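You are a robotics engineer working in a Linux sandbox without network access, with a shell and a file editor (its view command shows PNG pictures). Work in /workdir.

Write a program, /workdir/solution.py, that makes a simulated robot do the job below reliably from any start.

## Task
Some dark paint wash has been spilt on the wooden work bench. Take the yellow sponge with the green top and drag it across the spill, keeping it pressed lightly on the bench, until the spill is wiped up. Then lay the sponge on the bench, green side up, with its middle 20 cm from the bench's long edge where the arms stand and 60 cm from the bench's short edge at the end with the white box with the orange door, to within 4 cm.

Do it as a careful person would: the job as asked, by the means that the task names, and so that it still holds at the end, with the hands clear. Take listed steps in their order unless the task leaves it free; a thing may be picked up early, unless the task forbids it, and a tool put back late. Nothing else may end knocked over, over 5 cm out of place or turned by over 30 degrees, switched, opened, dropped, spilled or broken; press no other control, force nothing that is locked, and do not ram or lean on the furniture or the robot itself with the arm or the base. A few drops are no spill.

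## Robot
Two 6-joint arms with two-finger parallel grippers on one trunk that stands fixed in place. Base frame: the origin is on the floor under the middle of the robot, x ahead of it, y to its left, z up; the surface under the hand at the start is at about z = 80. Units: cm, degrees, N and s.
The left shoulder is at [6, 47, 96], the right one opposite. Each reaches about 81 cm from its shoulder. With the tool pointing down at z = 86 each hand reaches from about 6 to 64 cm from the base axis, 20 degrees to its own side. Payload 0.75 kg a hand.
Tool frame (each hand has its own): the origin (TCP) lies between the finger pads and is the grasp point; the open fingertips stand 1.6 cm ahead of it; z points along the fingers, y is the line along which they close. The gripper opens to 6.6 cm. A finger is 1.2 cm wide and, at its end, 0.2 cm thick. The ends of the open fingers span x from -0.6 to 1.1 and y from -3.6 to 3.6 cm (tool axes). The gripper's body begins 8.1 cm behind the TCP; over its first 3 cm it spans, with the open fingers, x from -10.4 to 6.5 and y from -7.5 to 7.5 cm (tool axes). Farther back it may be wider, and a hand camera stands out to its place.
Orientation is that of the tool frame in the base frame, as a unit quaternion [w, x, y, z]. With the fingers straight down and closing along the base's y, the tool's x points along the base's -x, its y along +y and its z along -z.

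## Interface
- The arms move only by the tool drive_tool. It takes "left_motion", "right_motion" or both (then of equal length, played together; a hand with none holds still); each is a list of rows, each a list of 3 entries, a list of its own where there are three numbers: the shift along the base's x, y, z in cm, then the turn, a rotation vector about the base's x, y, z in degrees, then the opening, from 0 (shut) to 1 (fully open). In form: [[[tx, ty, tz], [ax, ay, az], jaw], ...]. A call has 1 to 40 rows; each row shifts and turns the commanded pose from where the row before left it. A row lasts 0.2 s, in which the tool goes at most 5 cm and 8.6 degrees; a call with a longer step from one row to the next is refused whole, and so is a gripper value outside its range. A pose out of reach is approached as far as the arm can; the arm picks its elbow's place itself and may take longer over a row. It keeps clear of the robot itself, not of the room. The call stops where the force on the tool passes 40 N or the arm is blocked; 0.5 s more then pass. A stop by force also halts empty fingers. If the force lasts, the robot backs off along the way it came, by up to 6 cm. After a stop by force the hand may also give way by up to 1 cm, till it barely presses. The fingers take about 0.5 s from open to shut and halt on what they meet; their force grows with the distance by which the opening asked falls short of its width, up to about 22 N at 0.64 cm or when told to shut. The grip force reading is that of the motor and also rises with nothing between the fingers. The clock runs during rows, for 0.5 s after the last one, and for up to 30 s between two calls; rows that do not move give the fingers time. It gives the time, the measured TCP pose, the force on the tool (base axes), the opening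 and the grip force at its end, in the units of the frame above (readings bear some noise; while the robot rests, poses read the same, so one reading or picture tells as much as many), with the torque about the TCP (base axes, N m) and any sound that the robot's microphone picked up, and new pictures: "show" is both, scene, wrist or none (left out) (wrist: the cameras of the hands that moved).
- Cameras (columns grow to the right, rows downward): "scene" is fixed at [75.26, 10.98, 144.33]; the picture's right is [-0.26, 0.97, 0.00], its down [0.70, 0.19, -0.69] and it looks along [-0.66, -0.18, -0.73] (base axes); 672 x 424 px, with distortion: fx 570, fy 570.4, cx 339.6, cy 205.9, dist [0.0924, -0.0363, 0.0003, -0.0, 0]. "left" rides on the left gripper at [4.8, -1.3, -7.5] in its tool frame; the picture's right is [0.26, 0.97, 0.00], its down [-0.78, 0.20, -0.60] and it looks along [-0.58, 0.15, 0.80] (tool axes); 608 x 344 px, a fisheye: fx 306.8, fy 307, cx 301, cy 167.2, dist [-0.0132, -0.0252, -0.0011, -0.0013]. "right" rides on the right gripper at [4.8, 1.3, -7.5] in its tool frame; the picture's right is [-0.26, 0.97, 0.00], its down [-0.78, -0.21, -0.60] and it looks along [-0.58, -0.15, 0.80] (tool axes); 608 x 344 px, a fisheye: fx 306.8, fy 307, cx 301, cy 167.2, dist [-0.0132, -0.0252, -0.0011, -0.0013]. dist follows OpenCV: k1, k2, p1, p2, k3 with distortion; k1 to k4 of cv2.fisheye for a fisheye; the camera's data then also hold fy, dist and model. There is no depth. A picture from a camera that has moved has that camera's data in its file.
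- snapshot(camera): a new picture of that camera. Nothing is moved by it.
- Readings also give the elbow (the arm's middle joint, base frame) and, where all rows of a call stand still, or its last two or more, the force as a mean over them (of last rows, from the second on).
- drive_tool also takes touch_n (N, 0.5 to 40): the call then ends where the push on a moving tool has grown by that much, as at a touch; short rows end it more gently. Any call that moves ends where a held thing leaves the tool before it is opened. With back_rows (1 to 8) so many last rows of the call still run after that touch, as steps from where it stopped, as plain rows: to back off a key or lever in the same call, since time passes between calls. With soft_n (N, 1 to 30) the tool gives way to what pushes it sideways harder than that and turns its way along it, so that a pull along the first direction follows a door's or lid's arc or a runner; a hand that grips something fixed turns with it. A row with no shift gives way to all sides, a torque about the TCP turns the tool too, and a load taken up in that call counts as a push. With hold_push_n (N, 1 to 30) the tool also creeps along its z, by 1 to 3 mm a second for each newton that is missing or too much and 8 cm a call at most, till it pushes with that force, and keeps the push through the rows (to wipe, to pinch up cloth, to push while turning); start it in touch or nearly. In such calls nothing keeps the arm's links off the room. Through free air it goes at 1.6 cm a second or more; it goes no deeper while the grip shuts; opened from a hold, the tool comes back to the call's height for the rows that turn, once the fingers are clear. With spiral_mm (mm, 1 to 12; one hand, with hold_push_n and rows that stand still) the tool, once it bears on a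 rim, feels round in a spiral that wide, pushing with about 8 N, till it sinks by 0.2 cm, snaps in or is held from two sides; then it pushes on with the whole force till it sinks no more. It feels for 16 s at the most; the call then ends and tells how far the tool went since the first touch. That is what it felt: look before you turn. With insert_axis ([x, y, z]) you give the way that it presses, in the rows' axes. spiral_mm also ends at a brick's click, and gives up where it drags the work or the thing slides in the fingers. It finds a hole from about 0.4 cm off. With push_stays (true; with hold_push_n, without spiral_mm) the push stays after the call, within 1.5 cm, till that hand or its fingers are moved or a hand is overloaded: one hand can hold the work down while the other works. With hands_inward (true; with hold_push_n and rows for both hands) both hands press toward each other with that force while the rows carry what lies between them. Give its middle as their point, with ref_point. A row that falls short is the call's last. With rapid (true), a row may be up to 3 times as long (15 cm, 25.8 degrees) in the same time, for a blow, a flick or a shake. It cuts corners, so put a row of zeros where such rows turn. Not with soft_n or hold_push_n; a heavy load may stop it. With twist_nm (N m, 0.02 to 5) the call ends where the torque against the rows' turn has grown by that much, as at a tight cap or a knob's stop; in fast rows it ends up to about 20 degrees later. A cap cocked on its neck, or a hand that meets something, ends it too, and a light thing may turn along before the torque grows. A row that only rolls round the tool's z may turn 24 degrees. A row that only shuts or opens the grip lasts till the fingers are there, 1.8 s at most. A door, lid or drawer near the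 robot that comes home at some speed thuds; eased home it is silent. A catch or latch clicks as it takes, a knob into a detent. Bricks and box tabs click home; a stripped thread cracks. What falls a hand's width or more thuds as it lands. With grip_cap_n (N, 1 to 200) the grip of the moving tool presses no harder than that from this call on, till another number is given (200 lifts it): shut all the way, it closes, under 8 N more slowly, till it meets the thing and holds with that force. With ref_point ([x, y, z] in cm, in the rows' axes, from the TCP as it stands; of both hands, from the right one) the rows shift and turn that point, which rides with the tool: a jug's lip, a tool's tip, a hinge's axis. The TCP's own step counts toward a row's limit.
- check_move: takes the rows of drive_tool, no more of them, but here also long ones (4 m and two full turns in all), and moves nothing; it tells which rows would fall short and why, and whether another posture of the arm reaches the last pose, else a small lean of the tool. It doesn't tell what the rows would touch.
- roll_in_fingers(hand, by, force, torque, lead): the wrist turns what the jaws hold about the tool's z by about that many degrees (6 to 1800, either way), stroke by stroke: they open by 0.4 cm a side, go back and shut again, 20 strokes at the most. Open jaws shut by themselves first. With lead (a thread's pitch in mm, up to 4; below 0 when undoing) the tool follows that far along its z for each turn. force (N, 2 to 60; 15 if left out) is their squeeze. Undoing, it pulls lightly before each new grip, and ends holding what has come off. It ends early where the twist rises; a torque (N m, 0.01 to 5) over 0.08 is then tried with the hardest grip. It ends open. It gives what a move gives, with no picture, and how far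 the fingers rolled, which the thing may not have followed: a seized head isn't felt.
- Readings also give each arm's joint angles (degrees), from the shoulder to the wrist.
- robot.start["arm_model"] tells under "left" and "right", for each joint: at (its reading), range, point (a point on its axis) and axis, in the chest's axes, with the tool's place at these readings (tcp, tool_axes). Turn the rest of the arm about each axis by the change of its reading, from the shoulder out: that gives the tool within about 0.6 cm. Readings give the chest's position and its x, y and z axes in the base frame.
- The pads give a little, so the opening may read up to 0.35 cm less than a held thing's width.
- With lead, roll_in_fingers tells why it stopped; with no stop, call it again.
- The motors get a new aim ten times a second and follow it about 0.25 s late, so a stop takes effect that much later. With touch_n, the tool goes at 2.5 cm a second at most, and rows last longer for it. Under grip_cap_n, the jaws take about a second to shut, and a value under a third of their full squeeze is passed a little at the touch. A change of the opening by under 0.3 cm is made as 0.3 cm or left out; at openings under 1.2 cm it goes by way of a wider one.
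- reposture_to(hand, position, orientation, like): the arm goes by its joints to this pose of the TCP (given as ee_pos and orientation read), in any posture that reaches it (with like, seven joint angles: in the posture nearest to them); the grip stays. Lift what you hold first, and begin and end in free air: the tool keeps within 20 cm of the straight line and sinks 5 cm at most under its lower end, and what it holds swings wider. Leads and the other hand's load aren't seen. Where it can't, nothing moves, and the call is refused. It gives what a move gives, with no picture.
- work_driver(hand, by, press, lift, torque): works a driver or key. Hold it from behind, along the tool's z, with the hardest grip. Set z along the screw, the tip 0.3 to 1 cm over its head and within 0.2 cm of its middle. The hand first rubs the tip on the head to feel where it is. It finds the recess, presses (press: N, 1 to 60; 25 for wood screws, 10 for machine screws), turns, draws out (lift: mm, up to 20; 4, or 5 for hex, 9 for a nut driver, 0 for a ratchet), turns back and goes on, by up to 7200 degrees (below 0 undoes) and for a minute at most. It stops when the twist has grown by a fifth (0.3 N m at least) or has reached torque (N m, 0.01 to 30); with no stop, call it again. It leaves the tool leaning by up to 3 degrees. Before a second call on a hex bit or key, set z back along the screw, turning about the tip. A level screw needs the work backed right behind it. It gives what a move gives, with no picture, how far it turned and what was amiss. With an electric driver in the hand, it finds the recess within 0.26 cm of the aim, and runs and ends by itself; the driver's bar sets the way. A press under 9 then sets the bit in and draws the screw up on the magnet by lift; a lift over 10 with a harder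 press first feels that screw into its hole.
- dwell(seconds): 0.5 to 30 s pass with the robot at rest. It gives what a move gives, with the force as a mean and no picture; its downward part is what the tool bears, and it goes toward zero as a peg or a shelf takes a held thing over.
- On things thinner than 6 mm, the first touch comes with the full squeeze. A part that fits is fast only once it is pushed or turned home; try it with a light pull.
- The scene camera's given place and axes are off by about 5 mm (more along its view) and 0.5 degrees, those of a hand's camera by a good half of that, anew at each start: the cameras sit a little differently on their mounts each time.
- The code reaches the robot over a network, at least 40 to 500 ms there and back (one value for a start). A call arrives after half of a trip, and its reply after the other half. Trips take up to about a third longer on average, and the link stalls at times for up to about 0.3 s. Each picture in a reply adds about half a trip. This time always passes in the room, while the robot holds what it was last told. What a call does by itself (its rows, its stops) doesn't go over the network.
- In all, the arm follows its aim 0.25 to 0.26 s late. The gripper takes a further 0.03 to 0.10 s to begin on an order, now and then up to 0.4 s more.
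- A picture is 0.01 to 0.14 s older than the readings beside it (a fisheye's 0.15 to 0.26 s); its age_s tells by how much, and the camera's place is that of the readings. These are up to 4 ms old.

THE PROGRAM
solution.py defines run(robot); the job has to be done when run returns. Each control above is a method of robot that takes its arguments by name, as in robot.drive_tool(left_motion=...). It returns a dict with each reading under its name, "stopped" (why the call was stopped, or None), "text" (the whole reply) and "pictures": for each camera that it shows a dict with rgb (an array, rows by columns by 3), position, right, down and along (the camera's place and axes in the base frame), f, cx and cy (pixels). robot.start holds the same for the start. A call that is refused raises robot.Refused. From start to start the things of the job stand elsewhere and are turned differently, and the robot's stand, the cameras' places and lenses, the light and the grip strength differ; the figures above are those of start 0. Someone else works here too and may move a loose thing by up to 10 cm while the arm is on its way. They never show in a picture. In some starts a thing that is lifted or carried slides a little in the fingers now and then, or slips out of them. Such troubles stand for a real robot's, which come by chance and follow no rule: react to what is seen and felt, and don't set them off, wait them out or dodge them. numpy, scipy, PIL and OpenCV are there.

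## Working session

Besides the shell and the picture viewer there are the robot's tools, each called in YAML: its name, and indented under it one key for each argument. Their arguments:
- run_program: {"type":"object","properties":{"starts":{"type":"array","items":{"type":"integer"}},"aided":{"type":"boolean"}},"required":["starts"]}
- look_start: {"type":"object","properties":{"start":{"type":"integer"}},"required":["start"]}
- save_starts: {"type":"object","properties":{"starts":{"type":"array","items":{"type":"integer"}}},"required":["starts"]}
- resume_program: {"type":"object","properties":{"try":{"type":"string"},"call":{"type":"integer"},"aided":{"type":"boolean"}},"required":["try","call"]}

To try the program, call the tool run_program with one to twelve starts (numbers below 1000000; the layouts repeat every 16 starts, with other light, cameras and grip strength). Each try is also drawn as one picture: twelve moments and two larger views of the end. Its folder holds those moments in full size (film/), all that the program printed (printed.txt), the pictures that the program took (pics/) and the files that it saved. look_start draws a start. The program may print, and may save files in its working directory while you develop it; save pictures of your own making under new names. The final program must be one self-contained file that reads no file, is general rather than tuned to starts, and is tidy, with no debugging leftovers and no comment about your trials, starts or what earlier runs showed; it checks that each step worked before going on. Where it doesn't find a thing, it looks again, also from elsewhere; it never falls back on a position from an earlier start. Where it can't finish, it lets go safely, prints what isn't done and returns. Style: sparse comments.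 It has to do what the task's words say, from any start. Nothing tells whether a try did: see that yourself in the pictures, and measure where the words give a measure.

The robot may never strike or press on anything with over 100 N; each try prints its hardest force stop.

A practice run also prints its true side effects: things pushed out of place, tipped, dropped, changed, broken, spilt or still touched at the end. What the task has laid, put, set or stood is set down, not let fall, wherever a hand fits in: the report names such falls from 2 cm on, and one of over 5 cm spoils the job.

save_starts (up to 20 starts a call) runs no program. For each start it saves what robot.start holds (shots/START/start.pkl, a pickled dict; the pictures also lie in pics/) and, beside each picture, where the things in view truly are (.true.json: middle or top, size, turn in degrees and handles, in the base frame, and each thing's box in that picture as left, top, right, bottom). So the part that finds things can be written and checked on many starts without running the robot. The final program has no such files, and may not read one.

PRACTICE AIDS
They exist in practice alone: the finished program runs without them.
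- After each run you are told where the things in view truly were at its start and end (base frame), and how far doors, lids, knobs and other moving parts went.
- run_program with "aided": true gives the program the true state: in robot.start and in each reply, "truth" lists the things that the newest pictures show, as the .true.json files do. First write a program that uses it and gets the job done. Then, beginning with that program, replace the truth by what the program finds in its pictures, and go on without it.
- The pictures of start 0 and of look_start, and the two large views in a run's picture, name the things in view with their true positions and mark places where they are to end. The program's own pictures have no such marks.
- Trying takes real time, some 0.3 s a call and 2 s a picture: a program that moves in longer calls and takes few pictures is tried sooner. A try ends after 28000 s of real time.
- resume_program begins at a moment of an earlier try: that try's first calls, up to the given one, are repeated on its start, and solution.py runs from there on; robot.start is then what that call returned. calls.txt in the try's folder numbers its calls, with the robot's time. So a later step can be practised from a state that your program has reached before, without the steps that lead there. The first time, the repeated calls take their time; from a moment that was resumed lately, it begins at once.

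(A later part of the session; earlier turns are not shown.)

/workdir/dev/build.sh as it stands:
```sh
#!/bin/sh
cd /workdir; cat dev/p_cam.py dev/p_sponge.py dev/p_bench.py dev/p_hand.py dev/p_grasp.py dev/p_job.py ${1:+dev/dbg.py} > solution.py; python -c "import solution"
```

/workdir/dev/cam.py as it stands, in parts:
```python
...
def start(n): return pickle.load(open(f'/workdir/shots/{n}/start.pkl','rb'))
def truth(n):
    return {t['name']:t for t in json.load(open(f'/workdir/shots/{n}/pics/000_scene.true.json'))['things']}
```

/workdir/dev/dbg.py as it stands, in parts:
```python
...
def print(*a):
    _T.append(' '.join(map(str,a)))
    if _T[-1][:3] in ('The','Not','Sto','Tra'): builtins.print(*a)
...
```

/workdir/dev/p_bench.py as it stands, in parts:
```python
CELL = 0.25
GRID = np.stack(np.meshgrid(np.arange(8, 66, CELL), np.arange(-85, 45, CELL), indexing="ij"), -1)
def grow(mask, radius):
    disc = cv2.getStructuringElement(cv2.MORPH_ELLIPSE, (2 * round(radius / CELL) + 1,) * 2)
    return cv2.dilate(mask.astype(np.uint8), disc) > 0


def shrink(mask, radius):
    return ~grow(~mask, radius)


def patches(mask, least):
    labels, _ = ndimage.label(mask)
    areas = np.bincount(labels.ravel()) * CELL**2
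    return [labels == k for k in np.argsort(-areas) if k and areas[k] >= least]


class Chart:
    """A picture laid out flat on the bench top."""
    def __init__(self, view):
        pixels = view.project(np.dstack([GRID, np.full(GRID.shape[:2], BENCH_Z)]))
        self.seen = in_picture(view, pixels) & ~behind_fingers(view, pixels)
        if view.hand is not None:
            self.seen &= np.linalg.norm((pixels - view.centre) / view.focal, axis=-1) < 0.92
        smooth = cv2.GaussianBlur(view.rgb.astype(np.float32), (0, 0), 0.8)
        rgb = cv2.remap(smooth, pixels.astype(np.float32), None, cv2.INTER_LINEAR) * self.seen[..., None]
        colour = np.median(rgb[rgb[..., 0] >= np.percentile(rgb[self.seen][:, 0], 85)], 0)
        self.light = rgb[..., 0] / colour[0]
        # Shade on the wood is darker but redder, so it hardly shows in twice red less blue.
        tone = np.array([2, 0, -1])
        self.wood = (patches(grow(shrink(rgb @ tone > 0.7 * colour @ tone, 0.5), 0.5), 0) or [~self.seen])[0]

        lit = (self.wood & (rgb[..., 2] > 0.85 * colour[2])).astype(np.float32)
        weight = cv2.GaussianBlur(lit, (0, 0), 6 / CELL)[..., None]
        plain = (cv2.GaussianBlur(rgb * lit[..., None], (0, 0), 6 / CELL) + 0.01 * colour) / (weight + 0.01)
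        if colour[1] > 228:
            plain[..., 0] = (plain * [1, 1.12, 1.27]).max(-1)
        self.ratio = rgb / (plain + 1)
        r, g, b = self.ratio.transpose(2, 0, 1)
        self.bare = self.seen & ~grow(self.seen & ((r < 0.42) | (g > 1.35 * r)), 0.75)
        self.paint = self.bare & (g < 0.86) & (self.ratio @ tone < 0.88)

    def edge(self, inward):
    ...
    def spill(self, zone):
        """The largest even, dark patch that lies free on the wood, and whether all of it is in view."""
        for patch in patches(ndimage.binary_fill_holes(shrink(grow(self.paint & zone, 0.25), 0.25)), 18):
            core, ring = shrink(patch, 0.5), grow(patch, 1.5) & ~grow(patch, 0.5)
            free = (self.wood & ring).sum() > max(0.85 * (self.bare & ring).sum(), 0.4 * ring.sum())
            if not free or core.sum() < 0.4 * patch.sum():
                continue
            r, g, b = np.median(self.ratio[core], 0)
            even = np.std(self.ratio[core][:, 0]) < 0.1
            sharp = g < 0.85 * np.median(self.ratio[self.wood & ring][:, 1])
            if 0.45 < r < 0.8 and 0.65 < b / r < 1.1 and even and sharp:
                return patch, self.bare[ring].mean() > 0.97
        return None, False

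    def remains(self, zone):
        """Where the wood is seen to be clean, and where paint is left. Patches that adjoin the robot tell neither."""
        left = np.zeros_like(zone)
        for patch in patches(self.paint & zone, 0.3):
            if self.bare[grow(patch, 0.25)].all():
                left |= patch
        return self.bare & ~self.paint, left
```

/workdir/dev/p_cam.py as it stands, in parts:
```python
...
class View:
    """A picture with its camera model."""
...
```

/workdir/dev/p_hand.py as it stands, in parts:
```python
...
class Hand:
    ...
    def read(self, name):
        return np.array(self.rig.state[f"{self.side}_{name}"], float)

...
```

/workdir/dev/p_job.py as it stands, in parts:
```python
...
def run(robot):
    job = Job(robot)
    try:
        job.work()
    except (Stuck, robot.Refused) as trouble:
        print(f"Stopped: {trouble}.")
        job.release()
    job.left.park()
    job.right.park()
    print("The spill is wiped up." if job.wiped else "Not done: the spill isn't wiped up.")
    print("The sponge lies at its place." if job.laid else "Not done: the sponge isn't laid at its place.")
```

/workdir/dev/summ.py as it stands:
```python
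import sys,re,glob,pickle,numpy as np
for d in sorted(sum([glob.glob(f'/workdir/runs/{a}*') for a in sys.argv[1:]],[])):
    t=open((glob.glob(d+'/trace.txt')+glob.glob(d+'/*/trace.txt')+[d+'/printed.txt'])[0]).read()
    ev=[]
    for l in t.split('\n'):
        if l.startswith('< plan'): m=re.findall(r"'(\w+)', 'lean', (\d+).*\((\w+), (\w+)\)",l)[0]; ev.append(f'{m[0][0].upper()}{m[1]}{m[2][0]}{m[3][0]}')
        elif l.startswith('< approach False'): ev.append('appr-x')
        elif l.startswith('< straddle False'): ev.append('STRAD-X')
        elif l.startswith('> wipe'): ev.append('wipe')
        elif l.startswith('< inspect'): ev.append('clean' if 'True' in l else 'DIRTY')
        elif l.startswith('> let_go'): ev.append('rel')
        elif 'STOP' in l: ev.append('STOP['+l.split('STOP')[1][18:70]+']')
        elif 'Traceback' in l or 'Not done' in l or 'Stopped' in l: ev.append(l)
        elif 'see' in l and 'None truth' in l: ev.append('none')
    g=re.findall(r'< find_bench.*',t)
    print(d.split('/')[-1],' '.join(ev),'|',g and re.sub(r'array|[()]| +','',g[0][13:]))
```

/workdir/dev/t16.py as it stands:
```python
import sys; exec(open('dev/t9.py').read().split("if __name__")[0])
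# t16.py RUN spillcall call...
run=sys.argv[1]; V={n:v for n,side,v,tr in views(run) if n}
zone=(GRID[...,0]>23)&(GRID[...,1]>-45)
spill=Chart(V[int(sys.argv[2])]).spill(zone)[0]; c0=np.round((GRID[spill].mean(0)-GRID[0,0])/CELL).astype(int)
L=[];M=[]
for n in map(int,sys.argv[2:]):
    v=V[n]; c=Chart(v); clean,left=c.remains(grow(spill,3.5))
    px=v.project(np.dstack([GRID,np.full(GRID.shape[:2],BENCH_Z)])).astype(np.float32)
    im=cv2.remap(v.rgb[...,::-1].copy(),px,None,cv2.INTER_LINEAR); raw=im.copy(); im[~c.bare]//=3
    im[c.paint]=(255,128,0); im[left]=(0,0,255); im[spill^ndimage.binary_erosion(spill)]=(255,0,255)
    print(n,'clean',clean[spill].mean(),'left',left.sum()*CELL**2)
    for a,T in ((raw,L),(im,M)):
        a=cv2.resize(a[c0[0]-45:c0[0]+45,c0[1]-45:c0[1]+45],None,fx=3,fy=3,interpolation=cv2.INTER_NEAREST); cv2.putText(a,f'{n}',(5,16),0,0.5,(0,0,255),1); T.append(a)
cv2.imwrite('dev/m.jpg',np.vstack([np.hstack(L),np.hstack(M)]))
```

```bash
cd /workdir; python - <<'E'
import re
p='dev/p_bench.py'; s=open(p).read()
s=s.replace("""        self.paint = self.bare & (g < 0.86) & (self.ratio @ tone < 0.88)
""","""        self.dark = self.bare & (g < 0.86) & (self.ratio @ tone < 0.88)

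    def is_paint(self, patch):
        \"\"\"The wash dims all colours about alike, whereas deep shade dims the blue most.\"\"\"
        r, _, b = np.median(self.ratio[patch], 0)
        return 0.72 < b / r < 1.15
""")
s=s.replace("shrink(grow(self.paint & zone, 0.25), 0.25)","shrink(grow(self.dark & zone, 0.25), 0.25)")
s=s.replace("""            r, g, b = np.median(self.ratio[core], 0)
""","""            r, g, _ = np.median(self.ratio[core], 0)
""")
s=s.replace("if 0.45 < r < 0.8 and 0.65 < b / r < 1.1 and even and sharp:","if 0.45 < r < 0.8 and self.is_paint(core) and even and sharp:")
s=s.replace("""        for patch in patches(self.paint & zone, 0.3):
            if self.bare[grow(patch, 0.25)].all():
                left |= patch
        return self.bare & ~self.paint, left""","""        for patch in patches(self.dark & zone, 0.4):
            if self.is_paint(patch) and self.bare[grow(patch, 0.25)].all():
                left |= patch
        return self.bare & ~self.dark, left""")
open(p,'w').write(s)
p='dev/p_job.py'; s=open(p).read()
s=s.replace("except (Stuck, robot.Refused) as trouble:","except Exception as trouble:")
open(p,'w').write(s)
E
sed -i 's/c\.paint/c.dark/g' dev/t16.py dev/t18.py dev/t19.py; grep -l "\.paint" dev/*.py; cat dev/t12.py | head -30; cat dev/t5.py | head -30
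```

```text
dev/old_bench.py
dev/t8.py
exec(open('dev/t5.py').read().split("if __name__")[0])
E=[]
for n in range(56):
    s=start(n); T=truth(n); sx,sy=T['bench front strip']['top'][:2]
    v=View(s['pictures']['scene']); f=find_sponge(v)
    sp=T.get('sponge'); c=sp and np.array(sp.get('centre',sp.get('top'))[:2])
    if n<16 and sp: print(n,'sponge',c,sp.get('yaw'),'edge dist',round(c[0]-sx+14,1),'to spill',np.linalg.norm(c-[sx+3.5,sy-72.5]).round(1),'to goal',np.linalg.norm(c-[sx+6,sy-55]).round(1))
    if f is None or sp is None: print(n,'none',f,sp and c); continue
    E.append([*(f.xy-c),wrap(f.yaw-sp['yaw'],180)])
E=np.array(E); print(len(E),np.abs(E).max(0),E.std(0))
import sys; sys.path.insert(0,'dev')
from cam import start,truth
for f in ('p_cam','p_sponge','p_hand','p_bench'): exec(open(f'dev/{f}.py').read())
import time
np.set_printoptions(precision=2,suppress=True,linewidth=200)
def hview(s,side):
    rot=Rot.from_quat(np.roll(s[side+'_orientation'],-1)); pos=np.array(s[side+'_ee_pos'])
    v=View(s['pictures'][side],(pos,rot,s[side+'_finger_gap'])); m=find_mount_error(v,pos,rot); v.pos+=rot.apply(m); return v
if __name__=='__main__':
  for n in range(56):
    s=start(n); sx,sy=truth(n)['bench front strip']['top'][:2]
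    out=f'{n:2d}'
    for v in (View(s['pictures']['scene']),hview(s,'right')):
        t0=time.time(); c=Chart(v)
        for inward,k,tr in ((0,0,sx-14),(90,1,sy-115)):
            e=c.edge(inward)
            out+=' |'+(' '*22 if e is None else f' {e[0].mean(0)[k]-tr:5.1f} a{bearing(e[1])-inward:6.1f} n{len(e[0])*CELL:5.0f} ')
    print(out,round(time.time()-t0,2))
```

```bash
cd /workdir; cat > dev/t20.py <<'E'
exec(open('dev/t5.py').read().split("if __name__")[0])
import glob,re,pickle
out=[]
for n in range(56):
    s=start(n); sx,sy=truth(n)['bench front strip']['top'][:2]
    zone=(GRID[...,0]>sx-12)&(GRID[...,1]>sy-112)
    c=Chart(View(s['pictures']['scene'])); sp,whole=c.spill(zone)
    out.append('-' if sp is None else '%d%s/%.2f'%(sp.sum()*CELL**2,'' if whole else '?',np.median(c.ratio[sp][:,2]/c.ratio[sp][:,0])))
print(' '.join(out))
E
python dev/t20.py; python dev/t16.py 021_start49 10 62 263 331 407; sh dev/build.sh dbg
```

```text
53/0.86 53/0.88 52/0.85 49/0.81 49/0.82 45/0.83 50/0.83 49/0.84 51/0.86 51/0.83 47?/0.83 51/0.84 53/0.86 51/0.85 50/0.86 48/0.81 50/0.84 52/0.98 52/1.02 52/0.86 53/0.87 46?/0.83 47/0.85 52/0.99 52/0.87 53/0.97 39?/0.96 46?/0.93 49/0.83 48/0.86 51?/0.82 51/0.84 53/0.84 52/0.84 52/0.99 53?/0.90 50/0.85 45/0.86 50/0.81 51/0.85 52/0.85 50?/1.00 52?/0.86 52/0.86 53/1.01 51/0.94 51/0.84 54/1.00 49?/0.86 52/0.85 53/0.87 49?/0.85 54/0.84 45?/0.93 51/0.85 52?/0.89
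10 clean 0.001141552511415525 left 54.6875
62 clean 1.0 left 0.0
263 clean 1.0 left 0.0
331 clean 1.0 left 0.0
407 clean 1.0 left 0.0
```

run_program:
  starts: [49,54,55,56,57,58,59,60,61,62,63,64]
  aided: true

```text
start 49: the program ran to its end; ended at 102 s after 82 calls; force stops 0; side effects: none; picture: runs/022_start49/film.png
truly, at the start (base frame, cm): sponge middle [44.0, 13.4, 81.6], turned -113.0 degrees; bench front strip top [35.0, 70.0, 80.0], turned -90.0 degrees; grey brick panel middle [55.0, -9.5, 80.5], turned -93.0 degrees; miniature cushion middle [51.0, 27.5, 80.4], turned -86.0 degrees; miniature log middle [52.9, 21.0, 80.7], turned -90.0 degrees; white brick panel middle [54.5, 4.0, 80.5], turned -88.0 degrees; miniature log middle [53.2, 17.9, 80.7], turned -90.0 degrees; miniature log middle [53.8, 19.8, 80.7], turned -90.0 degrees; log dish middle [53.5, 18.5, 80.7], turned -90.0 degrees; miniature log middle [54.1, 16.2, 80.7], turned -90.0 degrees; miniature cushion middle [53.8, 31.6, 80.4], turned -55.0 degrees; miniature cushion middle [50.4, 37.4, 80.4], turned -122.0 degrees; stirring stick middle [52.5, -26.0, 80.1], turned -84.0 degrees; blue glue brush middle [58.1, -21.8, 80.4], turned -92.0 degrees; miniature book middle [58.0, 23.6, 80.2], turned -55.0 degrees; miniature book middle [58.0, 29.0, 80.2], turned -105.0 degrees
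truly, at the end (base frame, cm): sponge middle [40.0, 15.3, 81.6], turned -38.0 degrees; miniature cushion middle [50.4, 37.4, 80.4], turned -122.0 degrees; mixing cup middle [55.0, -39.0, 82.5], turned -90.0 degrees; miniature cushion middle [51.0, 27.5, 80.4], turned -86.0 degrees; miniature cushion middle [53.2, 40.8, 80.4], turned -78.0 degrees; stirring stick middle [52.5, -26.0, 80.1], turned -84.0 degrees; miniature cushion middle [53.8, 31.6, 80.4], turned -55.0 degrees; miniature potted palm middle [58.0, 35.0, 81.1], turned -70.0 degrees; miniature log middle [52.9, 21.0, 80.7], turned -90.0 degrees; miniature book middle [58.0, 29.0, 80.2], turned -105.0 degrees; miniature log middle [53.8, 19.8, 80.7], turned -90.0 degrees; log dish middle [53.5, 18.5, 80.7], turned -90.0 degrees; miniature log middle [53.2, 17.9, 80.7], turned -90.0 degrees; miniature book middle [58.6, 26.3, 80.2], turned -80.0 degrees; blue glue brush middle [58.1, -21.8, 80.4], turned -92.0 degrees; miniature book middle [58.0, 23.6, 80.2], turned -55.0 degrees
The spill is wiped up.
The sponge lies at its place.

start 54: the program ran to its end; ended at 97 s after 73 calls; force stops 0; side effects: none; picture: runs/022_start54/film.png
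truly, at the start (base frame, cm): sponge middle [29.3, 25.5, 81.6], turned -130.0 degrees; bench front strip top [35.0, 70.0, 80.0], turned -90.0 degrees; white brick panel middle [54.5, 4.0, 80.5], turned -88.0 degrees; miniature cushion middle [50.4, 37.4, 80.4], turned -122.0 degrees; grey brick panel middle [55.0, -9.5, 80.5], turned -93.0 degrees; miniature cushion middle [53.2, 40.8, 80.4], turned -78.0 degrees; miniature cushion middle [53.8, 31.6, 80.4], turned -55.0 degrees; miniature cushion middle [51.0, 27.5, 80.4], turned -86.0 degrees; miniature potted palm middle [58.0, 35.0, 81.1], turned -70.0 degrees; miniature console table middle [64.0, 40.0, 81.8], turned -88.0 degrees; miniature log middle [54.1, 16.2, 80.7], turned -90.0 degrees; miniature book middle [58.0, 29.0, 80.2], turned -105.0 degrees; miniature log middle [53.2, 17.9, 80.7], turned -90.0 degrees; miniature log middle [52.9, 21.0, 80.7], turned -90.0 degrees; miniature book middle [58.6, 26.3, 80.2], turned -80.0 degrees; log dish middle [53.5, 18.5, 80.7], turned -90.0 degrees
truly, at the end (base frame, cm): sponge middle [40.0, 14.1, 81.6], turned -47.0 degrees; miniature cushion middle [50.4, 37.4, 80.4], turned -122.0 degrees; miniature cushion middle [51.0, 27.5, 80.4], turned -86.0 degrees; mixing cup middle [55.0, -39.0, 82.5], turned -90.0 degrees; miniature cushion middle [53.2, 40.8, 80.4], turned -78.0 degrees; miniature cushion middle [53.8, 31.6, 80.4], turned -55.0 degrees; stirring stick middle [52.5, -26.0, 80.1], turned -84.0 degrees; miniature potted palm middle [58.0, 35.0, 81.1], turned -70.0 degrees; miniature log middle [52.9, 21.0, 80.7], turned -90.0 degrees; miniature book middle [58.0, 29.0, 80.2], turned -105.0 degrees; miniature log middle [53.8, 19.8, 80.7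], turned -90.0 degrees; log dish middle [53.5, 18.5, 80.7], turned -90.0 degrees; miniature log middle [53.2, 17.9, 80.7], turned -90.0 degrees; miniature book middle [58.6, 26.3, 80.2], turned -80.0 degrees; miniature book middle [58.0, 23.6, 80.2], turned -55.0 degrees; blue glue brush middle [58.1, -21.8, 80.4], turned -92.0 degrees
The spill is wiped up.
The sponge lies at its place.

start 55: the program ran to its end; ended at 105 s after 79 calls; force stops 0; side effects: none; picture: runs/022_start55/film.png
truly, at the start (base frame, cm): sponge middle [30.7, -1.0, 81.6], turned 15.0 degrees; bench front strip top [40.0, 60.0, 80.0], turned -90.0 degrees; miniature cushion middle [56.0, 17.5, 80.4], turned -86.0 degrees; miniature log middle [57.9, 11.0, 80.7], turned -90.0 degrees; miniature log middle [58.2, 7.9, 80.7], turned -90.0 degrees; log dish middle [58.5, 8.5, 80.7], turned -90.0 degrees; miniature log middle [58.8, 9.8, 80.7], turned -90.0 degrees; miniature log middle [59.1, 6.2, 80.7], turned -90.0 degrees; miniature cushion middle [55.4, 27.4, 80.4], turned -122.0 degrees; white brick panel middle [59.5, -6.0, 80.5], turned -88.0 degrees; miniature cushion middle [58.8, 21.6, 80.4], turned -55.0 degrees; grey brick panel middle [60.0, -19.5, 80.5], turned -93.0 degrees
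truly, at the end (base frame, cm): sponge middle [45.9, 4.4, 81.6], turned 50.0 degrees; miniature cushion middle [55.4, 27.4, 80.4], turned -122.0 degrees; stirring stick middle [57.5, -36.0, 80.1], turned -84.0 degrees; miniature cushion middle [58.2, 30.8, 80.4], turned -78.0 degrees; mixing cup middle [60.0, -49.0, 82.5], turned -90.0 degrees; miniature cushion middle [56.0, 17.5, 80.4], turned -86.0 degrees; miniature cushion middle [58.8, 21.6, 80.4], turned -55.0 degrees; blue glue brush middle [63.1, -31.8, 80.4], turned -92.0 degrees; miniature potted palm middle [63.0, 25.0, 81.1], turned -70.0 degrees; grey brick panel middle [60.0, -19.5, 80.5], turned -93.0 degrees; red paint brush middle [66.4, -31.3, 80.4], turned -86.0 degrees; miniature book middle [63.0, 19.0, 80.2], turned -105.0 degrees; miniature log middle [57.9, 11.0, 80.7], turned -90.0 degrees; miniature console table middle [69.0, 30.0, 81.8], turned -88.0 degrees
The spill is wiped up.
The sponge lies at its place.

start 56: the program ran to its end; ended at 120 s after 77 calls; force stops 0; side effects: none; picture: runs/022_start56/film.png
truly, at the start (base frame, cm): sponge middle [45.3, 21.7, 81.6], turned 99.0 degrees; bench front strip top [40.0, 70.0, 80.0], turned -90.0 degrees; grey brick panel middle [60.0, -9.5, 80.5], turned -93.0 degrees; white brick panel middle [59.5, 4.0, 80.5], turned -88.0 degrees; stirring stick middle [57.5, -26.0, 80.1], turned -84.0 degrees; miniature cushion middle [56.0, 27.5, 80.4], turned -86.0 degrees; miniature cushion middle [55.4, 37.4, 80.4], turned -122.0 degrees; miniature log middle [59.1, 16.2, 80.7], turned -90.0 degrees; miniature log middle [58.2, 17.9, 80.7], turned -90.0 degrees; blue glue brush middle [63.1, -21.8, 80.4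], turned -92.0 degrees; log dish middle [58.5, 18.5, 80.7], turned -90.0 degrees; miniature cushion middle [58.8, 31.6, 80.4], turned -55.0 degrees; miniature log middle [57.9, 21.0, 80.7], turned -90.0 degrees; miniature log middle [58.8, 19.8, 80.7], turned -90.0 degrees; miniature cushion middle [58.2, 40.8, 80.4], turned -78.0 degrees; red paint brush middle [66.4, -21.3, 80.4], turned -86.0 degrees
truly, at the end (base frame, cm): sponge middle [46.5, 15.5, 81.6], turned 146.0 degrees; miniature cushion middle [55.4, 37.4, 80.4], turned -122.0 degrees; mixing cup middle [60.0, -39.0, 82.5], turned -90.0 degrees; miniature cushion middle [56.0, 27.5, 80.4], turned -86.0 degrees; stirring stick middle [57.5, -26.0, 80.1], turned -84.0 degrees; miniature cushion middle [58.8, 31.6, 80.4], turned -55.0 degrees; miniature potted palm middle [63.0, 35.0, 81.1], turned -70.0 degrees; miniature log middle [58.2, 17.9, 80.7], turned -90.0 degrees; log dish middle [58.5, 18.5, 80.7], turned -90.0 degrees; miniature book middle [63.0, 29.0, 80.2], turned -105.0 degrees; blue glue brush middle [63.1, -21.8, 80.4], turned -92.0 degrees; miniature log middle [59.1, 16.2, 80.7], turned -90.0 degrees; miniature console table middle [69.0, 40.0, 81.8], turned -88.0 degrees
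truly, parts that move: miniature lamp switch slides from 0 (shut) to 4 (open) mm: 0 at the start, 0 to 0 on the way, 0 at the end
The spill is wiped up.
The sponge lies at its place.

start 57: the program ran to its end; ended at 109 s after 78 calls; force stops 0; side effects: none; picture: runs/022_start57/film.png
truly, at the start (base frame, cm): sponge middle [26.7, 18.0, 81.6], turned -158.0 degrees; bench front strip top [35.0, 65.0, 80.0], turned -90.0 degrees; miniature cushion middle [51.0, 22.5, 80.4], turned -86.0 degrees; grey brick panel middle [55.0, -14.5, 80.5], turned -93.0 degrees; white brick panel middle [54.5, -1.0, 80.5], turned -88.0 degrees; miniature log middle [52.9, 16.0, 80.7], turned -90.0 degrees; miniature cushion middle [50.4, 32.4, 80.4], turned -122.0 degrees; miniature log middle [53.8, 14.8, 80.7], turned -90.0 degrees; miniature cushion middle [53.8, 26.6, 80.4], turned -55.0 degrees; miniature log middle [53.2, 12.9, 80.7], turned -90.0 degrees; log dish middle [53.5, 13.5, 80.7], turned -90.0 degrees; miniature log middle [54.1, 11.2, 80.7], turned -90.0 degrees; miniature book middle [58.0, 18.6, 80.2], turned -55.0 degrees; miniature book middle [58.0, 24.0, 80.2], turned -105.0 degrees; miniature cushion middle [53.2, 35.8, 80.4], turned -78.0 degrees; miniature potted palm middle [58.0, 30.0, 81.1], turned -70.0 degrees
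truly, at the end (base frame, cm): sponge middle [40.6, 9.2, 81.6], turned 129.0 degrees; miniature cushion middle [50.4, 32.4, 80.4], turned -122.0 degrees; stirring stick middle [52.5, -31.0, 80.1], turned -84.0 degrees; mixing cup middle [55.0, -44.0, 82.5], turned -90.0 degrees; miniature cushion middle [51.0, 22.5, 80.4], turned -86.0 degrees; miniature cushion middle [53.8, 26.6, 80.4], turned -55.0 degrees; miniature potted palm middle [58.0, 30.0, 81.1], turned -70.0 degrees; blue glue brush middle [58.1, -26.8, 80.4], turned -92.0 degrees; miniature log middle [52.9, 16.0, 80.7], turned -90.0 degrees; miniature book middle [58.0, 24.0, 80.2], turned -105.0 degrees; miniature console table middle [64.0, 35.0, 81.8], turned -88.0 degrees; red paint brush middle [61.4, -26.3, 80.4], turned -86.0 degrees; miniature log middle [53.8, 14.8, 80.7], turned -90.0 degrees; miniature book middle [58.6, 21.3, 80.2], turned -80.0 degrees; grey brick panel middle [55.0, -14.5, 80.5], turned -93.0 degrees; log dish middle [53.5, 13.5, 80.7], turned -90.0 degrees
The spill is wiped up.
The sponge lies at its place.

start 58: the program ran to its end; ended at 108 s after 77 calls; force stops 0; side effects: none; picture: runs/022_start58/film.png
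truly, at the start (base frame, cm): sponge middle [28.7, 5.8, 81.6], turned 12.0 degrees; bench front strip top [35.0, 60.0, 80.0], turned -90.0 degrees; miniature cushion middle [51.0, 17.5, 80.4], turned -86.0 degrees; miniature log middle [52.9, 11.0, 80.7], turned -90.0 degrees; miniature log middle [53.2, 7.9, 80.7], turned -90.0 degrees; miniature log middle [53.8, 9.8, 80.7], turned -90.0 degrees; log dish middle [53.5, 8.5, 80.7], turned -90.0 degrees; miniature log middle [54.1, 6.2, 80.7], turned -90.0 degrees; miniature cushion middle [53.8, 21.6, 80.4], turned -55.0 degrees; miniature cushion middle [50.4, 27.4, 80.4], turned -122.0 degrees; miniature book middle [58.0, 13.6, 80.2], turned -55.0 degrees; miniature book middle [58.6, 16.3, 80.2], turned -80.0 degrees; miniature book middle [58.0, 19.0, 80.2], turned -105.0 degrees; grey brick panel middle [55.0, -19.5, 80.5], turned -93.0 degrees; miniature potted palm middle [58.0, 25.0, 81.1], turned -70.0 degrees; white brick panel middle [54.5, -6.0, 80.5], turned -88.0 degrees
truly, at the end (base frame, cm): sponge middle [41.9, 5.2, 81.6], turned 55.0 degrees; miniature cushion middle [50.4, 27.4, 80.4], turned -122.0 degrees; stirring stick middle [52.5, -36.0, 80.1], turned -84.0 degrees; miniature cushion middle [53.2, 30.8, 80.4], turned -78.0 degrees; mixing cup middle [55.0, -49.0, 82.5], turned -90.0 degrees; miniature cushion middle [53.8, 21.6, 80.4], turned -55.0 degrees; miniature cushion middle [51.0, 17.5, 80.4], turned -86.0 degrees; blue glue brush middle [58.1, -31.8, 80.4], turned -92.0 degrees; miniature potted palm middle [58.0, 25.0, 81.1], turned -70.0 degrees; grey brick panel middle [55.0, -19.5, 80.5], turned -93.0 degrees; red paint brush middle [61.4, -31.3, 80.4], turned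 -86.0 degrees; miniature console table middle [64.0, 30.0, 81.8], turned -88.0 degrees; miniature book middle [58.0, 19.0, 80.2], turned -105.0 degrees; miniature log middle [52.9, 11.0, 80.7], turned -90.0 degrees; brush water jar middle [66.0, -45.0, 84.2], turned -90.0 degrees; miniature book middle [58.6, 16.3, 80.2], turned -80.0 degrees
The spill is wiped up.
The sponge lies at its place.

start 59: the program ran to its end; ended at 104 s after 77 calls; force stops 0; side effects: none; picture: runs/022_start59/film.png
truly, at the start (base frame, cm): sponge middle [29.4, 13.6, 81.6], turned -8.0 degrees; bench front strip top [35.0, 65.0, 80.0], turned -90.0 degrees; miniature cushion middle [51.0, 22.5, 80.4], turned -86.0 degrees; miniature log middle [52.9, 16.0, 80.7], turned -90.0 degrees; miniature log middle [53.8, 14.8, 80.7], turned -90.0 degrees; miniature log middle [53.2, 12.9, 80.7], turned -90.0 degrees; miniature cushion middle [50.4, 32.4, 80.4], turned -122.0 degrees; miniature cushion middle [53.8, 26.6, 80.4], turned -55.0 degrees; log dish middle [53.5, 13.5, 80.7], turned -90.0 degrees; miniature log middle [54.1, 11.2, 80.7], turned -90.0 degrees; white brick panel middle [54.5, -1.0, 80.5], turned -88.0 degrees; grey brick panel middle [55.0, -14.5, 80.5], turned -93.0 degrees; miniature book middle [58.0, 18.6, 80.2], turned -55.0 degrees; miniature book middle [58.0, 24.0, 80.2], turned -105.0 degrees; miniature book middle [58.6, 21.3, 80.2], turned -80.0 degrees; miniature potted palm middle [58.0, 30.0, 81.1], turned -70.0 degrees
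truly, at the end (base frame, cm): sponge middle [41.3, 8.9, 81.6], turned -51.0 degrees; bench front strip top [35.0, 65.0, 80.0], turned -90.0 degrees; miniature cushion middle [50.4, 32.4, 80.4], turned -122.0 degrees; stirring stick middle [52.5, -31.0, 80.1], turned -84.0 degrees; mixing cup middle [55.0, -44.0, 82.5], turned -90.0 degrees; miniature cushion middle [53.2, 35.8, 80.4], turned -78.0 degrees; miniature cushion middle [51.0, 22.5, 80.4], turned -86.0 degrees; miniature cushion middle [53.8, 26.6, 80.4], turned -55.0 degrees; miniature potted palm middle [58.0, 30.0, 81.1], turned -70.0 degrees; blue glue brush middle [58.1, -26.8, 80.4], turned -92.0 degrees; miniature log middle [52.9, 16.0, 80.7], turned -90.0 degrees; miniature book middle [58.0, 24.0, 80.2], turned -105.0 degrees; miniature console table middle [64.0, 35.0, 81.8], turned -88.0 degrees; red paint brush middle [61.4, -26.3, 80.4], turned -86.0 degrees; miniature log middle [53.8, 14.8, 80.7], turned -90.0 degrees; grey brick panel middle [55.0, -14.5, 80.5], turned -93.0 degrees
The spill is wiped up.
The sponge lies at its place.

start 60: the program ran to its end; ended at 106 s after 79 calls; force stops 0; side effects: none; picture: runs/022_start60/film.png
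truly, at the start (base frame, cm): sponge middle [41.0, 13.0, 81.6], turned -26.0 degrees; bench front strip top [35.0, 65.0, 80.0], turned -90.0 degrees; white brick panel middle [54.5, -1.0, 80.5], turned -88.0 degrees; grey brick panel middle [55.0, -14.5, 80.5], turned -93.0 degrees; miniature log middle [54.1, 11.2, 80.7], turned -90.0 degrees; miniature log middle [53.2, 12.9, 80.7], turned -90.0 degrees; log dish middle [53.5, 13.5, 80.7], turned -90.0 degrees; miniature cushion middle [51.0, 22.5, 80.4], turned -86.0 degrees; miniature log middle [52.9, 16.0, 80.7], turned -90.0 degrees; miniature log middle [53.8, 14.8, 80.7], turned -90.0 degrees; stirring stick middle [52.5, -31.0, 80.1], turned -84.0 degrees; miniature cushion middle [50.4, 32.4, 80.4], turned -122.0 degrees; miniature cushion middle [53.8, 26.6, 80.4], turned -55.0 degrees; blue glue brush middle [58.1, -26.8, 80.4], turned -92.0 degrees; plywood floor panel middle [66.5, -4.0, 80.4], turned -89.0 degrees; miniature book middle [58.0, 18.6, 80.2], turned -55.0 degrees
truly, at the end (base frame, cm): sponge middle [41.5, 10.5, 81.6], turned -48.0 degrees; stirring stick middle [52.5, -31.0, 80.1], turned -84.0 degrees; mixing cup middle [55.0, -44.0, 82.5], turned -90.0 degrees; miniature cushion middle [51.0, 22.5, 80.4], turned -86.0 degrees; miniature cushion middle [53.8, 26.6, 80.4], turned -55.0 degrees; miniature potted palm middle [58.0, 30.0, 81.1], turned -70.0 degrees; blue glue brush middle [58.1, -26.8, 80.4], turned -92.0 degrees; miniature log middle [52.9, 16.0, 80.7], turned -90.0 degrees; miniature book middle [58.0, 24.0, 80.2], turned -105.0 degrees; red paint brush middle [61.4, -26.3, 80.4], turned -86.0 degrees; miniature console table middle [64.0, 35.0, 81.8],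 turned -88.0 degrees; grey brick panel middle [55.0, -14.5, 80.5], turned -93.0 degrees; miniature log middle [53.8, 14.8, 80.7], turned -90.0 degrees; miniature book middle [58.6, 21.3, 80.2], turned -80.0 degrees; brush water jar middle [66.0, -40.0, 84.2], turned -90.0 degrees; log dish middle [53.5, 13.5, 80.7], turned -90.0 degrees
The spill is wiped up.
The sponge lies at its place.

start 61: the program ran to its end; ended at 100 s after 87 calls; force stops 0; side effects: none; picture: runs/022_start61/film.png
truly, at the start (base frame, cm): sponge middle [36.6, 12.4, 81.6], turned -44.0 degrees; bench front strip top [35.0, 65.0, 80.0], turned -90.0 degrees; grey brick panel middle [55.0, -14.5, 80.5], turned -93.0 degrees; white brick panel middle [54.5, -1.0, 80.5], turned -88.0 degrees; miniature log middle [54.1, 11.2, 80.7], turned -90.0 degrees; stirring stick middle [52.5, -31.0, 80.1], turned -84.0 degrees; miniature log middle [53.2, 12.9, 80.7], turned -90.0 degrees; blue glue brush middle [58.1, -26.8, 80.4], turned -92.0 degrees; log dish middle [53.5, 13.5, 80.7], turned -90.0 degrees; miniature log middle [53.8, 14.8, 80.7], turned -90.0 degrees; miniature log middle [52.9, 16.0, 80.7], turned -90.0 degrees; red paint brush middle [61.4, -26.3, 80.4], turned -86.0 degrees; plywood floor panel middle [66.5, -4.0, 80.4], turned -89.0 degrees; miniature cushion middle [51.0, 22.5, 80.4], turned -86.0 degrees; grey paint pot lid middle [69.5, -15.0, 85.3], turned -90.0 degrees; dark wash pot lid middle [68.6, -21.6, 85.3], turned -90.0 degrees
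truly, at the end (base frame, cm): sponge middle [40.8, 8.6, 81.6], turned -51.0 degrees; bench front strip top [35.0, 65.0, 80.0], turned -90.0 degrees; miniature cushion middle [50.4, 32.4, 80.4], turned -122.0 degrees; stirring stick middle [52.5, -31.0, 80.1], turned -84.0 degrees; mixing cup middle [55.0, -44.0, 82.5], turned -90.0 degrees; miniature cushion middle [53.2, 35.8, 80.4], turned -78.0 degrees; miniature cushion middle [51.0, 22.5, 80.4], turned -86.0 degrees; miniature cushion middle [53.8, 26.6, 80.4], turned -55.0 degrees; miniature potted palm middle [58.0, 30.0, 81.1], turned -70.0 degrees; blue glue brush middle [58.1, -26.8, 80.4], turned -92.0 degrees; miniature log middle [52.9, 16.0, 80.7], turned -90.0 degrees; miniature book middle [58.0, 24.0, 80.2], turned -105.0 degrees; red paint brush middle [61.4, -26.3, 80.4], turned -86.0 degrees; miniature console table middle [64.0, 35.0, 81.8], turned -88.0 degrees; grey brick panel middle [55.0, -14.5, 80.5], turned -93.0 degrees; miniature log middle [53.8, 14.8, 80.7], turned -90.0 degrees
The spill is wiped up.
The sponge lies at its place.

start 62: the program ran to its end; ended at 101 s after 84 calls; force stops 0; side effects: none; picture: runs/022_start62/film.png
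truly, at the start (base frame, cm): sponge middle [44.0, 10.3, 81.6], turned -164.0 degrees; bench front strip top [35.0, 65.0, 80.0], turned -90.0 degrees; miniature cushion middle [51.0, 22.5, 80.4], turned -86.0 degrees; miniature cushion middle [50.4, 32.4, 80.4], turned -122.0 degrees; miniature log middle [52.9, 16.0, 80.7], turned -90.0 degrees; miniature cushion middle [53.8, 26.6, 80.4], turned -55.0 degrees; miniature log middle [53.8, 14.8, 80.7], turned -90.0 degrees; miniature log middle [53.2, 12.9, 80.7], turned -90.0 degrees; log dish middle [53.5, 13.5, 80.7], turned -90.0 degrees; miniature cushion middle [53.2, 35.8, 80.4], turned -78.0 degrees; miniature log middle [54.1, 11.2, 80.7], turned -90.0 degrees; miniature potted palm middle [58.0, 30.0, 81.1], turned -70.0 degrees; miniature book middle [58.0, 24.0, 80.2], turned -105.0 degrees; miniature book middle [58.0, 18.6, 80.2], turned -55.0 degrees; miniature book middle [58.6, 21.3, 80.2], turned -80.0 degrees; grey brick panel middle [55.0, -14.5, 80.5], turned -93.0 degrees
truly, at the end (base frame, cm): sponge middle [41.9, 10.1, 81.6], turned 135.0 degrees; bench front strip top [35.0, 65.0, 80.0], turned -90.0 degrees; miniature cushion middle [50.4, 32.4, 80.4], turned -122.0 degrees; stirring stick middle [52.5, -31.0, 80.1], turned -84.0 degrees; miniature cushion middle [53.2, 35.8, 80.4], turned -78.0 degrees; mixing cup middle [55.0, -44.0, 82.5], turned -90.0 degrees; miniature cushion middle [51.0, 22.5, 80.4], turned -86.0 degrees; miniature cushion middle [53.8, 26.6, 80.4], turned -55.0 degrees; miniature potted palm middle [58.0, 30.0, 81.1], turned -70.0 degrees; blue glue brush middle [58.1, -26.8, 80.4], turned -92.0 degrees; miniature log middle [52.9, 16.0, 80.7], turned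 -90.0 degrees; miniature book middle [58.0, 24.0, 80.2], turned -105.0 degrees; miniature console table middle [64.0, 35.0, 81.8], turned -88.0 degrees; miniature log middle [53.8, 14.8, 80.7], turned -90.0 degrees; miniature book middle [58.6, 21.3, 80.2], turned -80.0 degrees; red paint brush middle [61.4, -26.3, 80.4], turned -86.0 degrees
The spill is wiped up.
The sponge lies at its place.

start 63: the program ran to its end; ended at 101 s after 78 calls; force stops 0; side effects: none; picture: runs/022_start63/film.png
truly, at the start (base frame, cm): sponge middle [34.5, 11.6, 81.6], turned -10.0 degrees; bench front strip top [35.0, 65.0, 80.0], turned -90.0 degrees; grey brick panel middle [55.0, -14.5, 80.5], turned -93.0 degrees; white brick panel middle [54.5, -1.0, 80.5], turned -88.0 degrees; stirring stick middle [52.5, -31.0, 80.1], turned -84.0 degrees; miniature cushion middle [51.0, 22.5, 80.4], turned -86.0 degrees; miniature log middle [54.1, 11.2, 80.7], turned -90.0 degrees; blue glue brush middle [58.1, -26.8, 80.4], turned -92.0 degrees; miniature log middle [53.2, 12.9, 80.7], turned -90.0 degrees; miniature log middle [52.9, 16.0, 80.7], turned -90.0 degrees; miniature log middle [53.8, 14.8, 80.7], turned -90.0 degrees; log dish middle [53.5, 13.5, 80.7], turned -90.0 degrees; miniature cushion middle [50.4, 32.4, 80.4], turned -122.0 degrees; miniature cushion middle [53.8, 26.6, 80.4], turned -55.0 degrees; red paint brush middle [61.4, -26.3, 80.4], turned -86.0 degrees; grey paint pot lid middle [69.5, -15.0, 85.3], turned -90.0 degrees
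truly, at the end (base frame, cm): sponge middle [40.4, 9.2, 81.6], turned -50.0 degrees; stirring stick middle [52.5, -31.0, 80.1], turned -84.0 degrees; mixing cup middle [55.0, -44.0, 82.5], turned -90.0 degrees; miniature cushion middle [51.0, 22.5, 80.4], turned -86.0 degrees; miniature cushion middle [53.8, 26.6, 80.4], turned -55.0 degrees; miniature potted palm middle [58.0, 30.0, 81.1], turned -70.0 degrees; blue glue brush middle [58.1, -26.8, 80.4], turned -92.0 degrees; miniature book middle [58.0, 24.0, 80.2], turned -105.0 degrees; miniature log middle [52.9, 16.0, 80.7], turned -90.0 degrees; miniature console table middle [64.0, 35.0, 81.8], turned -88.0 degrees; red paint brush middle [61.4, -26.3, 80.4], turned -86.0 degrees; miniature log middle [53.8, 14.8, 80.7], turned -90.0 degrees; grey brick panel middle [55.0, -14.5, 80.5], turned -93.0 degrees; miniature book middle [58.6, 21.3, 80.2], turned -80.0 degrees; log dish middle [53.5, 13.5, 80.7], turned -90.0 degrees; miniature log middle [53.2, 12.9, 80.7], turned -90.0 degrees
The spill is wiped up.
The sponge lies at its place.

start 64: the program ran to its end; ended at 131 s after 90 calls; force stops 0; side effects: none; picture: runs/022_start64/film.png
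truly, at the start (base frame, cm): sponge middle [39.5, 5.1, 81.6], turned 42.0 degrees; bench front strip top [35.0, 60.0, 80.0], turned -90.0 degrees; miniature cushion middle [51.0, 17.5, 80.4], turned -86.0 degrees; miniature log middle [52.9, 11.0, 80.7], turned -90.0 degrees; miniature log middle [53.2, 7.9, 80.7], turned -90.0 degrees; miniature log middle [53.8, 9.8, 80.7], turned -90.0 degrees; log dish middle [53.5, 8.5, 80.7], turned -90.0 degrees; miniature log middle [54.1, 6.2, 80.7], turned -90.0 degrees; miniature cushion middle [53.8, 21.6, 80.4], turned -55.0 degrees; miniature cushion middle [50.4, 27.4, 80.4], turned -122.0 degrees; miniature book middle [58.0, 13.6, 80.2], turned -55.0 degrees; miniature book middle [58.0, 19.0, 80.2], turned -105.0 degrees; miniature book middle [58.6, 16.3, 80.2], turned -80.0 degrees; miniature potted palm middle [58.0, 25.0, 81.1], turned -70.0 degrees; miniature cushion middle [53.2, 30.8, 80.4], turned -78.0 degrees; white brick panel middle [54.5, -6.0, 80.5], turned -88.0 degrees
truly, at the end (base frame, cm): sponge middle [40.8, 6.5, 81.6], turned 56.0 degrees; miniature cushion middle [50.4, 27.4, 80.4], turned -122.0 degrees; stirring stick middle [52.5, -36.0, 80.1], turned -84.0 degrees; miniature cushion middle [53.2, 30.8, 80.4], turned -78.0 degrees; mixing cup middle [55.0, -49.0, 82.5], turned -90.0 degrees; miniature cushion middle [53.8, 21.6, 80.4], turned -55.0 degrees; blue glue brush middle [58.1, -31.8, 80.4], turned -92.0 degrees; miniature cushion middle [51.0, 17.5, 80.4], turned -86.0 degrees; miniature potted palm middle [58.0, 25.0, 81.1], turned -70.0 degrees; grey brick panel middle [55.0, -19.5, 80.5], turned -93.0 degrees; red paint brush middle [61.4, -31.3, 80.4], turned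 -86.0 degrees; miniature console table middle [64.0, 30.0, 81.8], turned -88.0 degrees; miniature book middle [58.0, 19.0, 80.2], turned -105.0 degrees; miniature log middle [52.9, 11.0, 80.7], turned -90.0 degrees; brush water jar middle [66.0, -45.0, 84.2], turned -90.0 degrees; miniature book middle [58.6, 16.3, 80.2], turned -80.0 degrees
The spill is wiped up.
The sponge lies at its place.
```

```bash
cd /workdir; python dev/summ.py 022; cat > dev/ends.py <<'E'
# ends.py RUN: first and last scene picture of each try, side by side
import sys,glob,cv2,numpy as np,re
L=[]
for d in sorted(glob.glob(f'runs/{sys.argv[1]}_*'),key=lambda d:int(d.split('start')[1])):
    f=sorted(glob.glob(d+'/pics/*scene*.png'))
    if not f: print('no pics',d); continue
    ims=[cv2.imread(p) for p in (f[min(2,len(f)-1)],f[-1])]
    im=np.hstack([cv2.resize(i,(448,283),interpolation=cv2.INTER_AREA) for i in ims]); cv2.putText(im,d.split('_')[1],(5,20),0,0.7,(0,0,255),2); L.append(im)
while len(L)%2: L.append(0*L[0])
cv2.imwrite('dev/m.jpg',np.vstack([np.hstack(L[i:i+2]) for i in range(0,len(L),2)]),[cv2.IMWRITE_JPEG_QUALITY,90])
E
ls runs/022_start54/pics | head -30; python dev/ends.py 022
```

```text
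022_start49 L20TT wipe clean rel | [19.22,-44.78],[39.8,15.03]
022_start54 L25TT wipe clean rel | [20.18,-45.03],[40.44,14.88]
022_start55 R30TT wipe clean rel | [25.76,-55.61],[45.29,4.54]
022_start56 L30TT wipe clean rel | [26.51,-45.34],[46.21,14.76]
022_start57 L30TT wipe clean rel | [20.43,-50.26],[40.76,9.63]
022_start58 R30TT wipe clean rel | [21.75,-54.98],[41.75,5.02]
022_start59 L30TT wipe clean rel | [21.12,-50.31],[41.56,9.55]
022_start60 L30TT wipe clean rel | [21.73,-49.9],[41.23,10.26]
022_start61 L30TT appr-x none L25TT wipe clean rel | [20.45,-50.38],[41.,9.43]
022_start62 L30TT appr-x L30TT wipe clean rel | [22.31,-50.79],[41.54,9.46]
022_start63 L30TT wipe clean rel | [20.68,-49.81],[40.74,10.17]
022_start64 R30TT appr-x none R30TT wipe clean rel | [20.42,-54.14],[40.79,5.74]
000_left.json
000_left.png
000_right.json
000_right.png
000_scene.json
000_scene.png
003_right.json
003_right.png
006_right.json
006_right.png
010_scene.json
010_scene.png
011_scene.json
011_scene.png
012_scene.json
012_scene.png
014_left.json
014_left.png
017_left.json
017_left.png
020_left.json
020_left.png
022_left.json
022_left.png
029_left.json
029_left.png
032_left.json
032_left.png
034_left.json
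034_left.png
```

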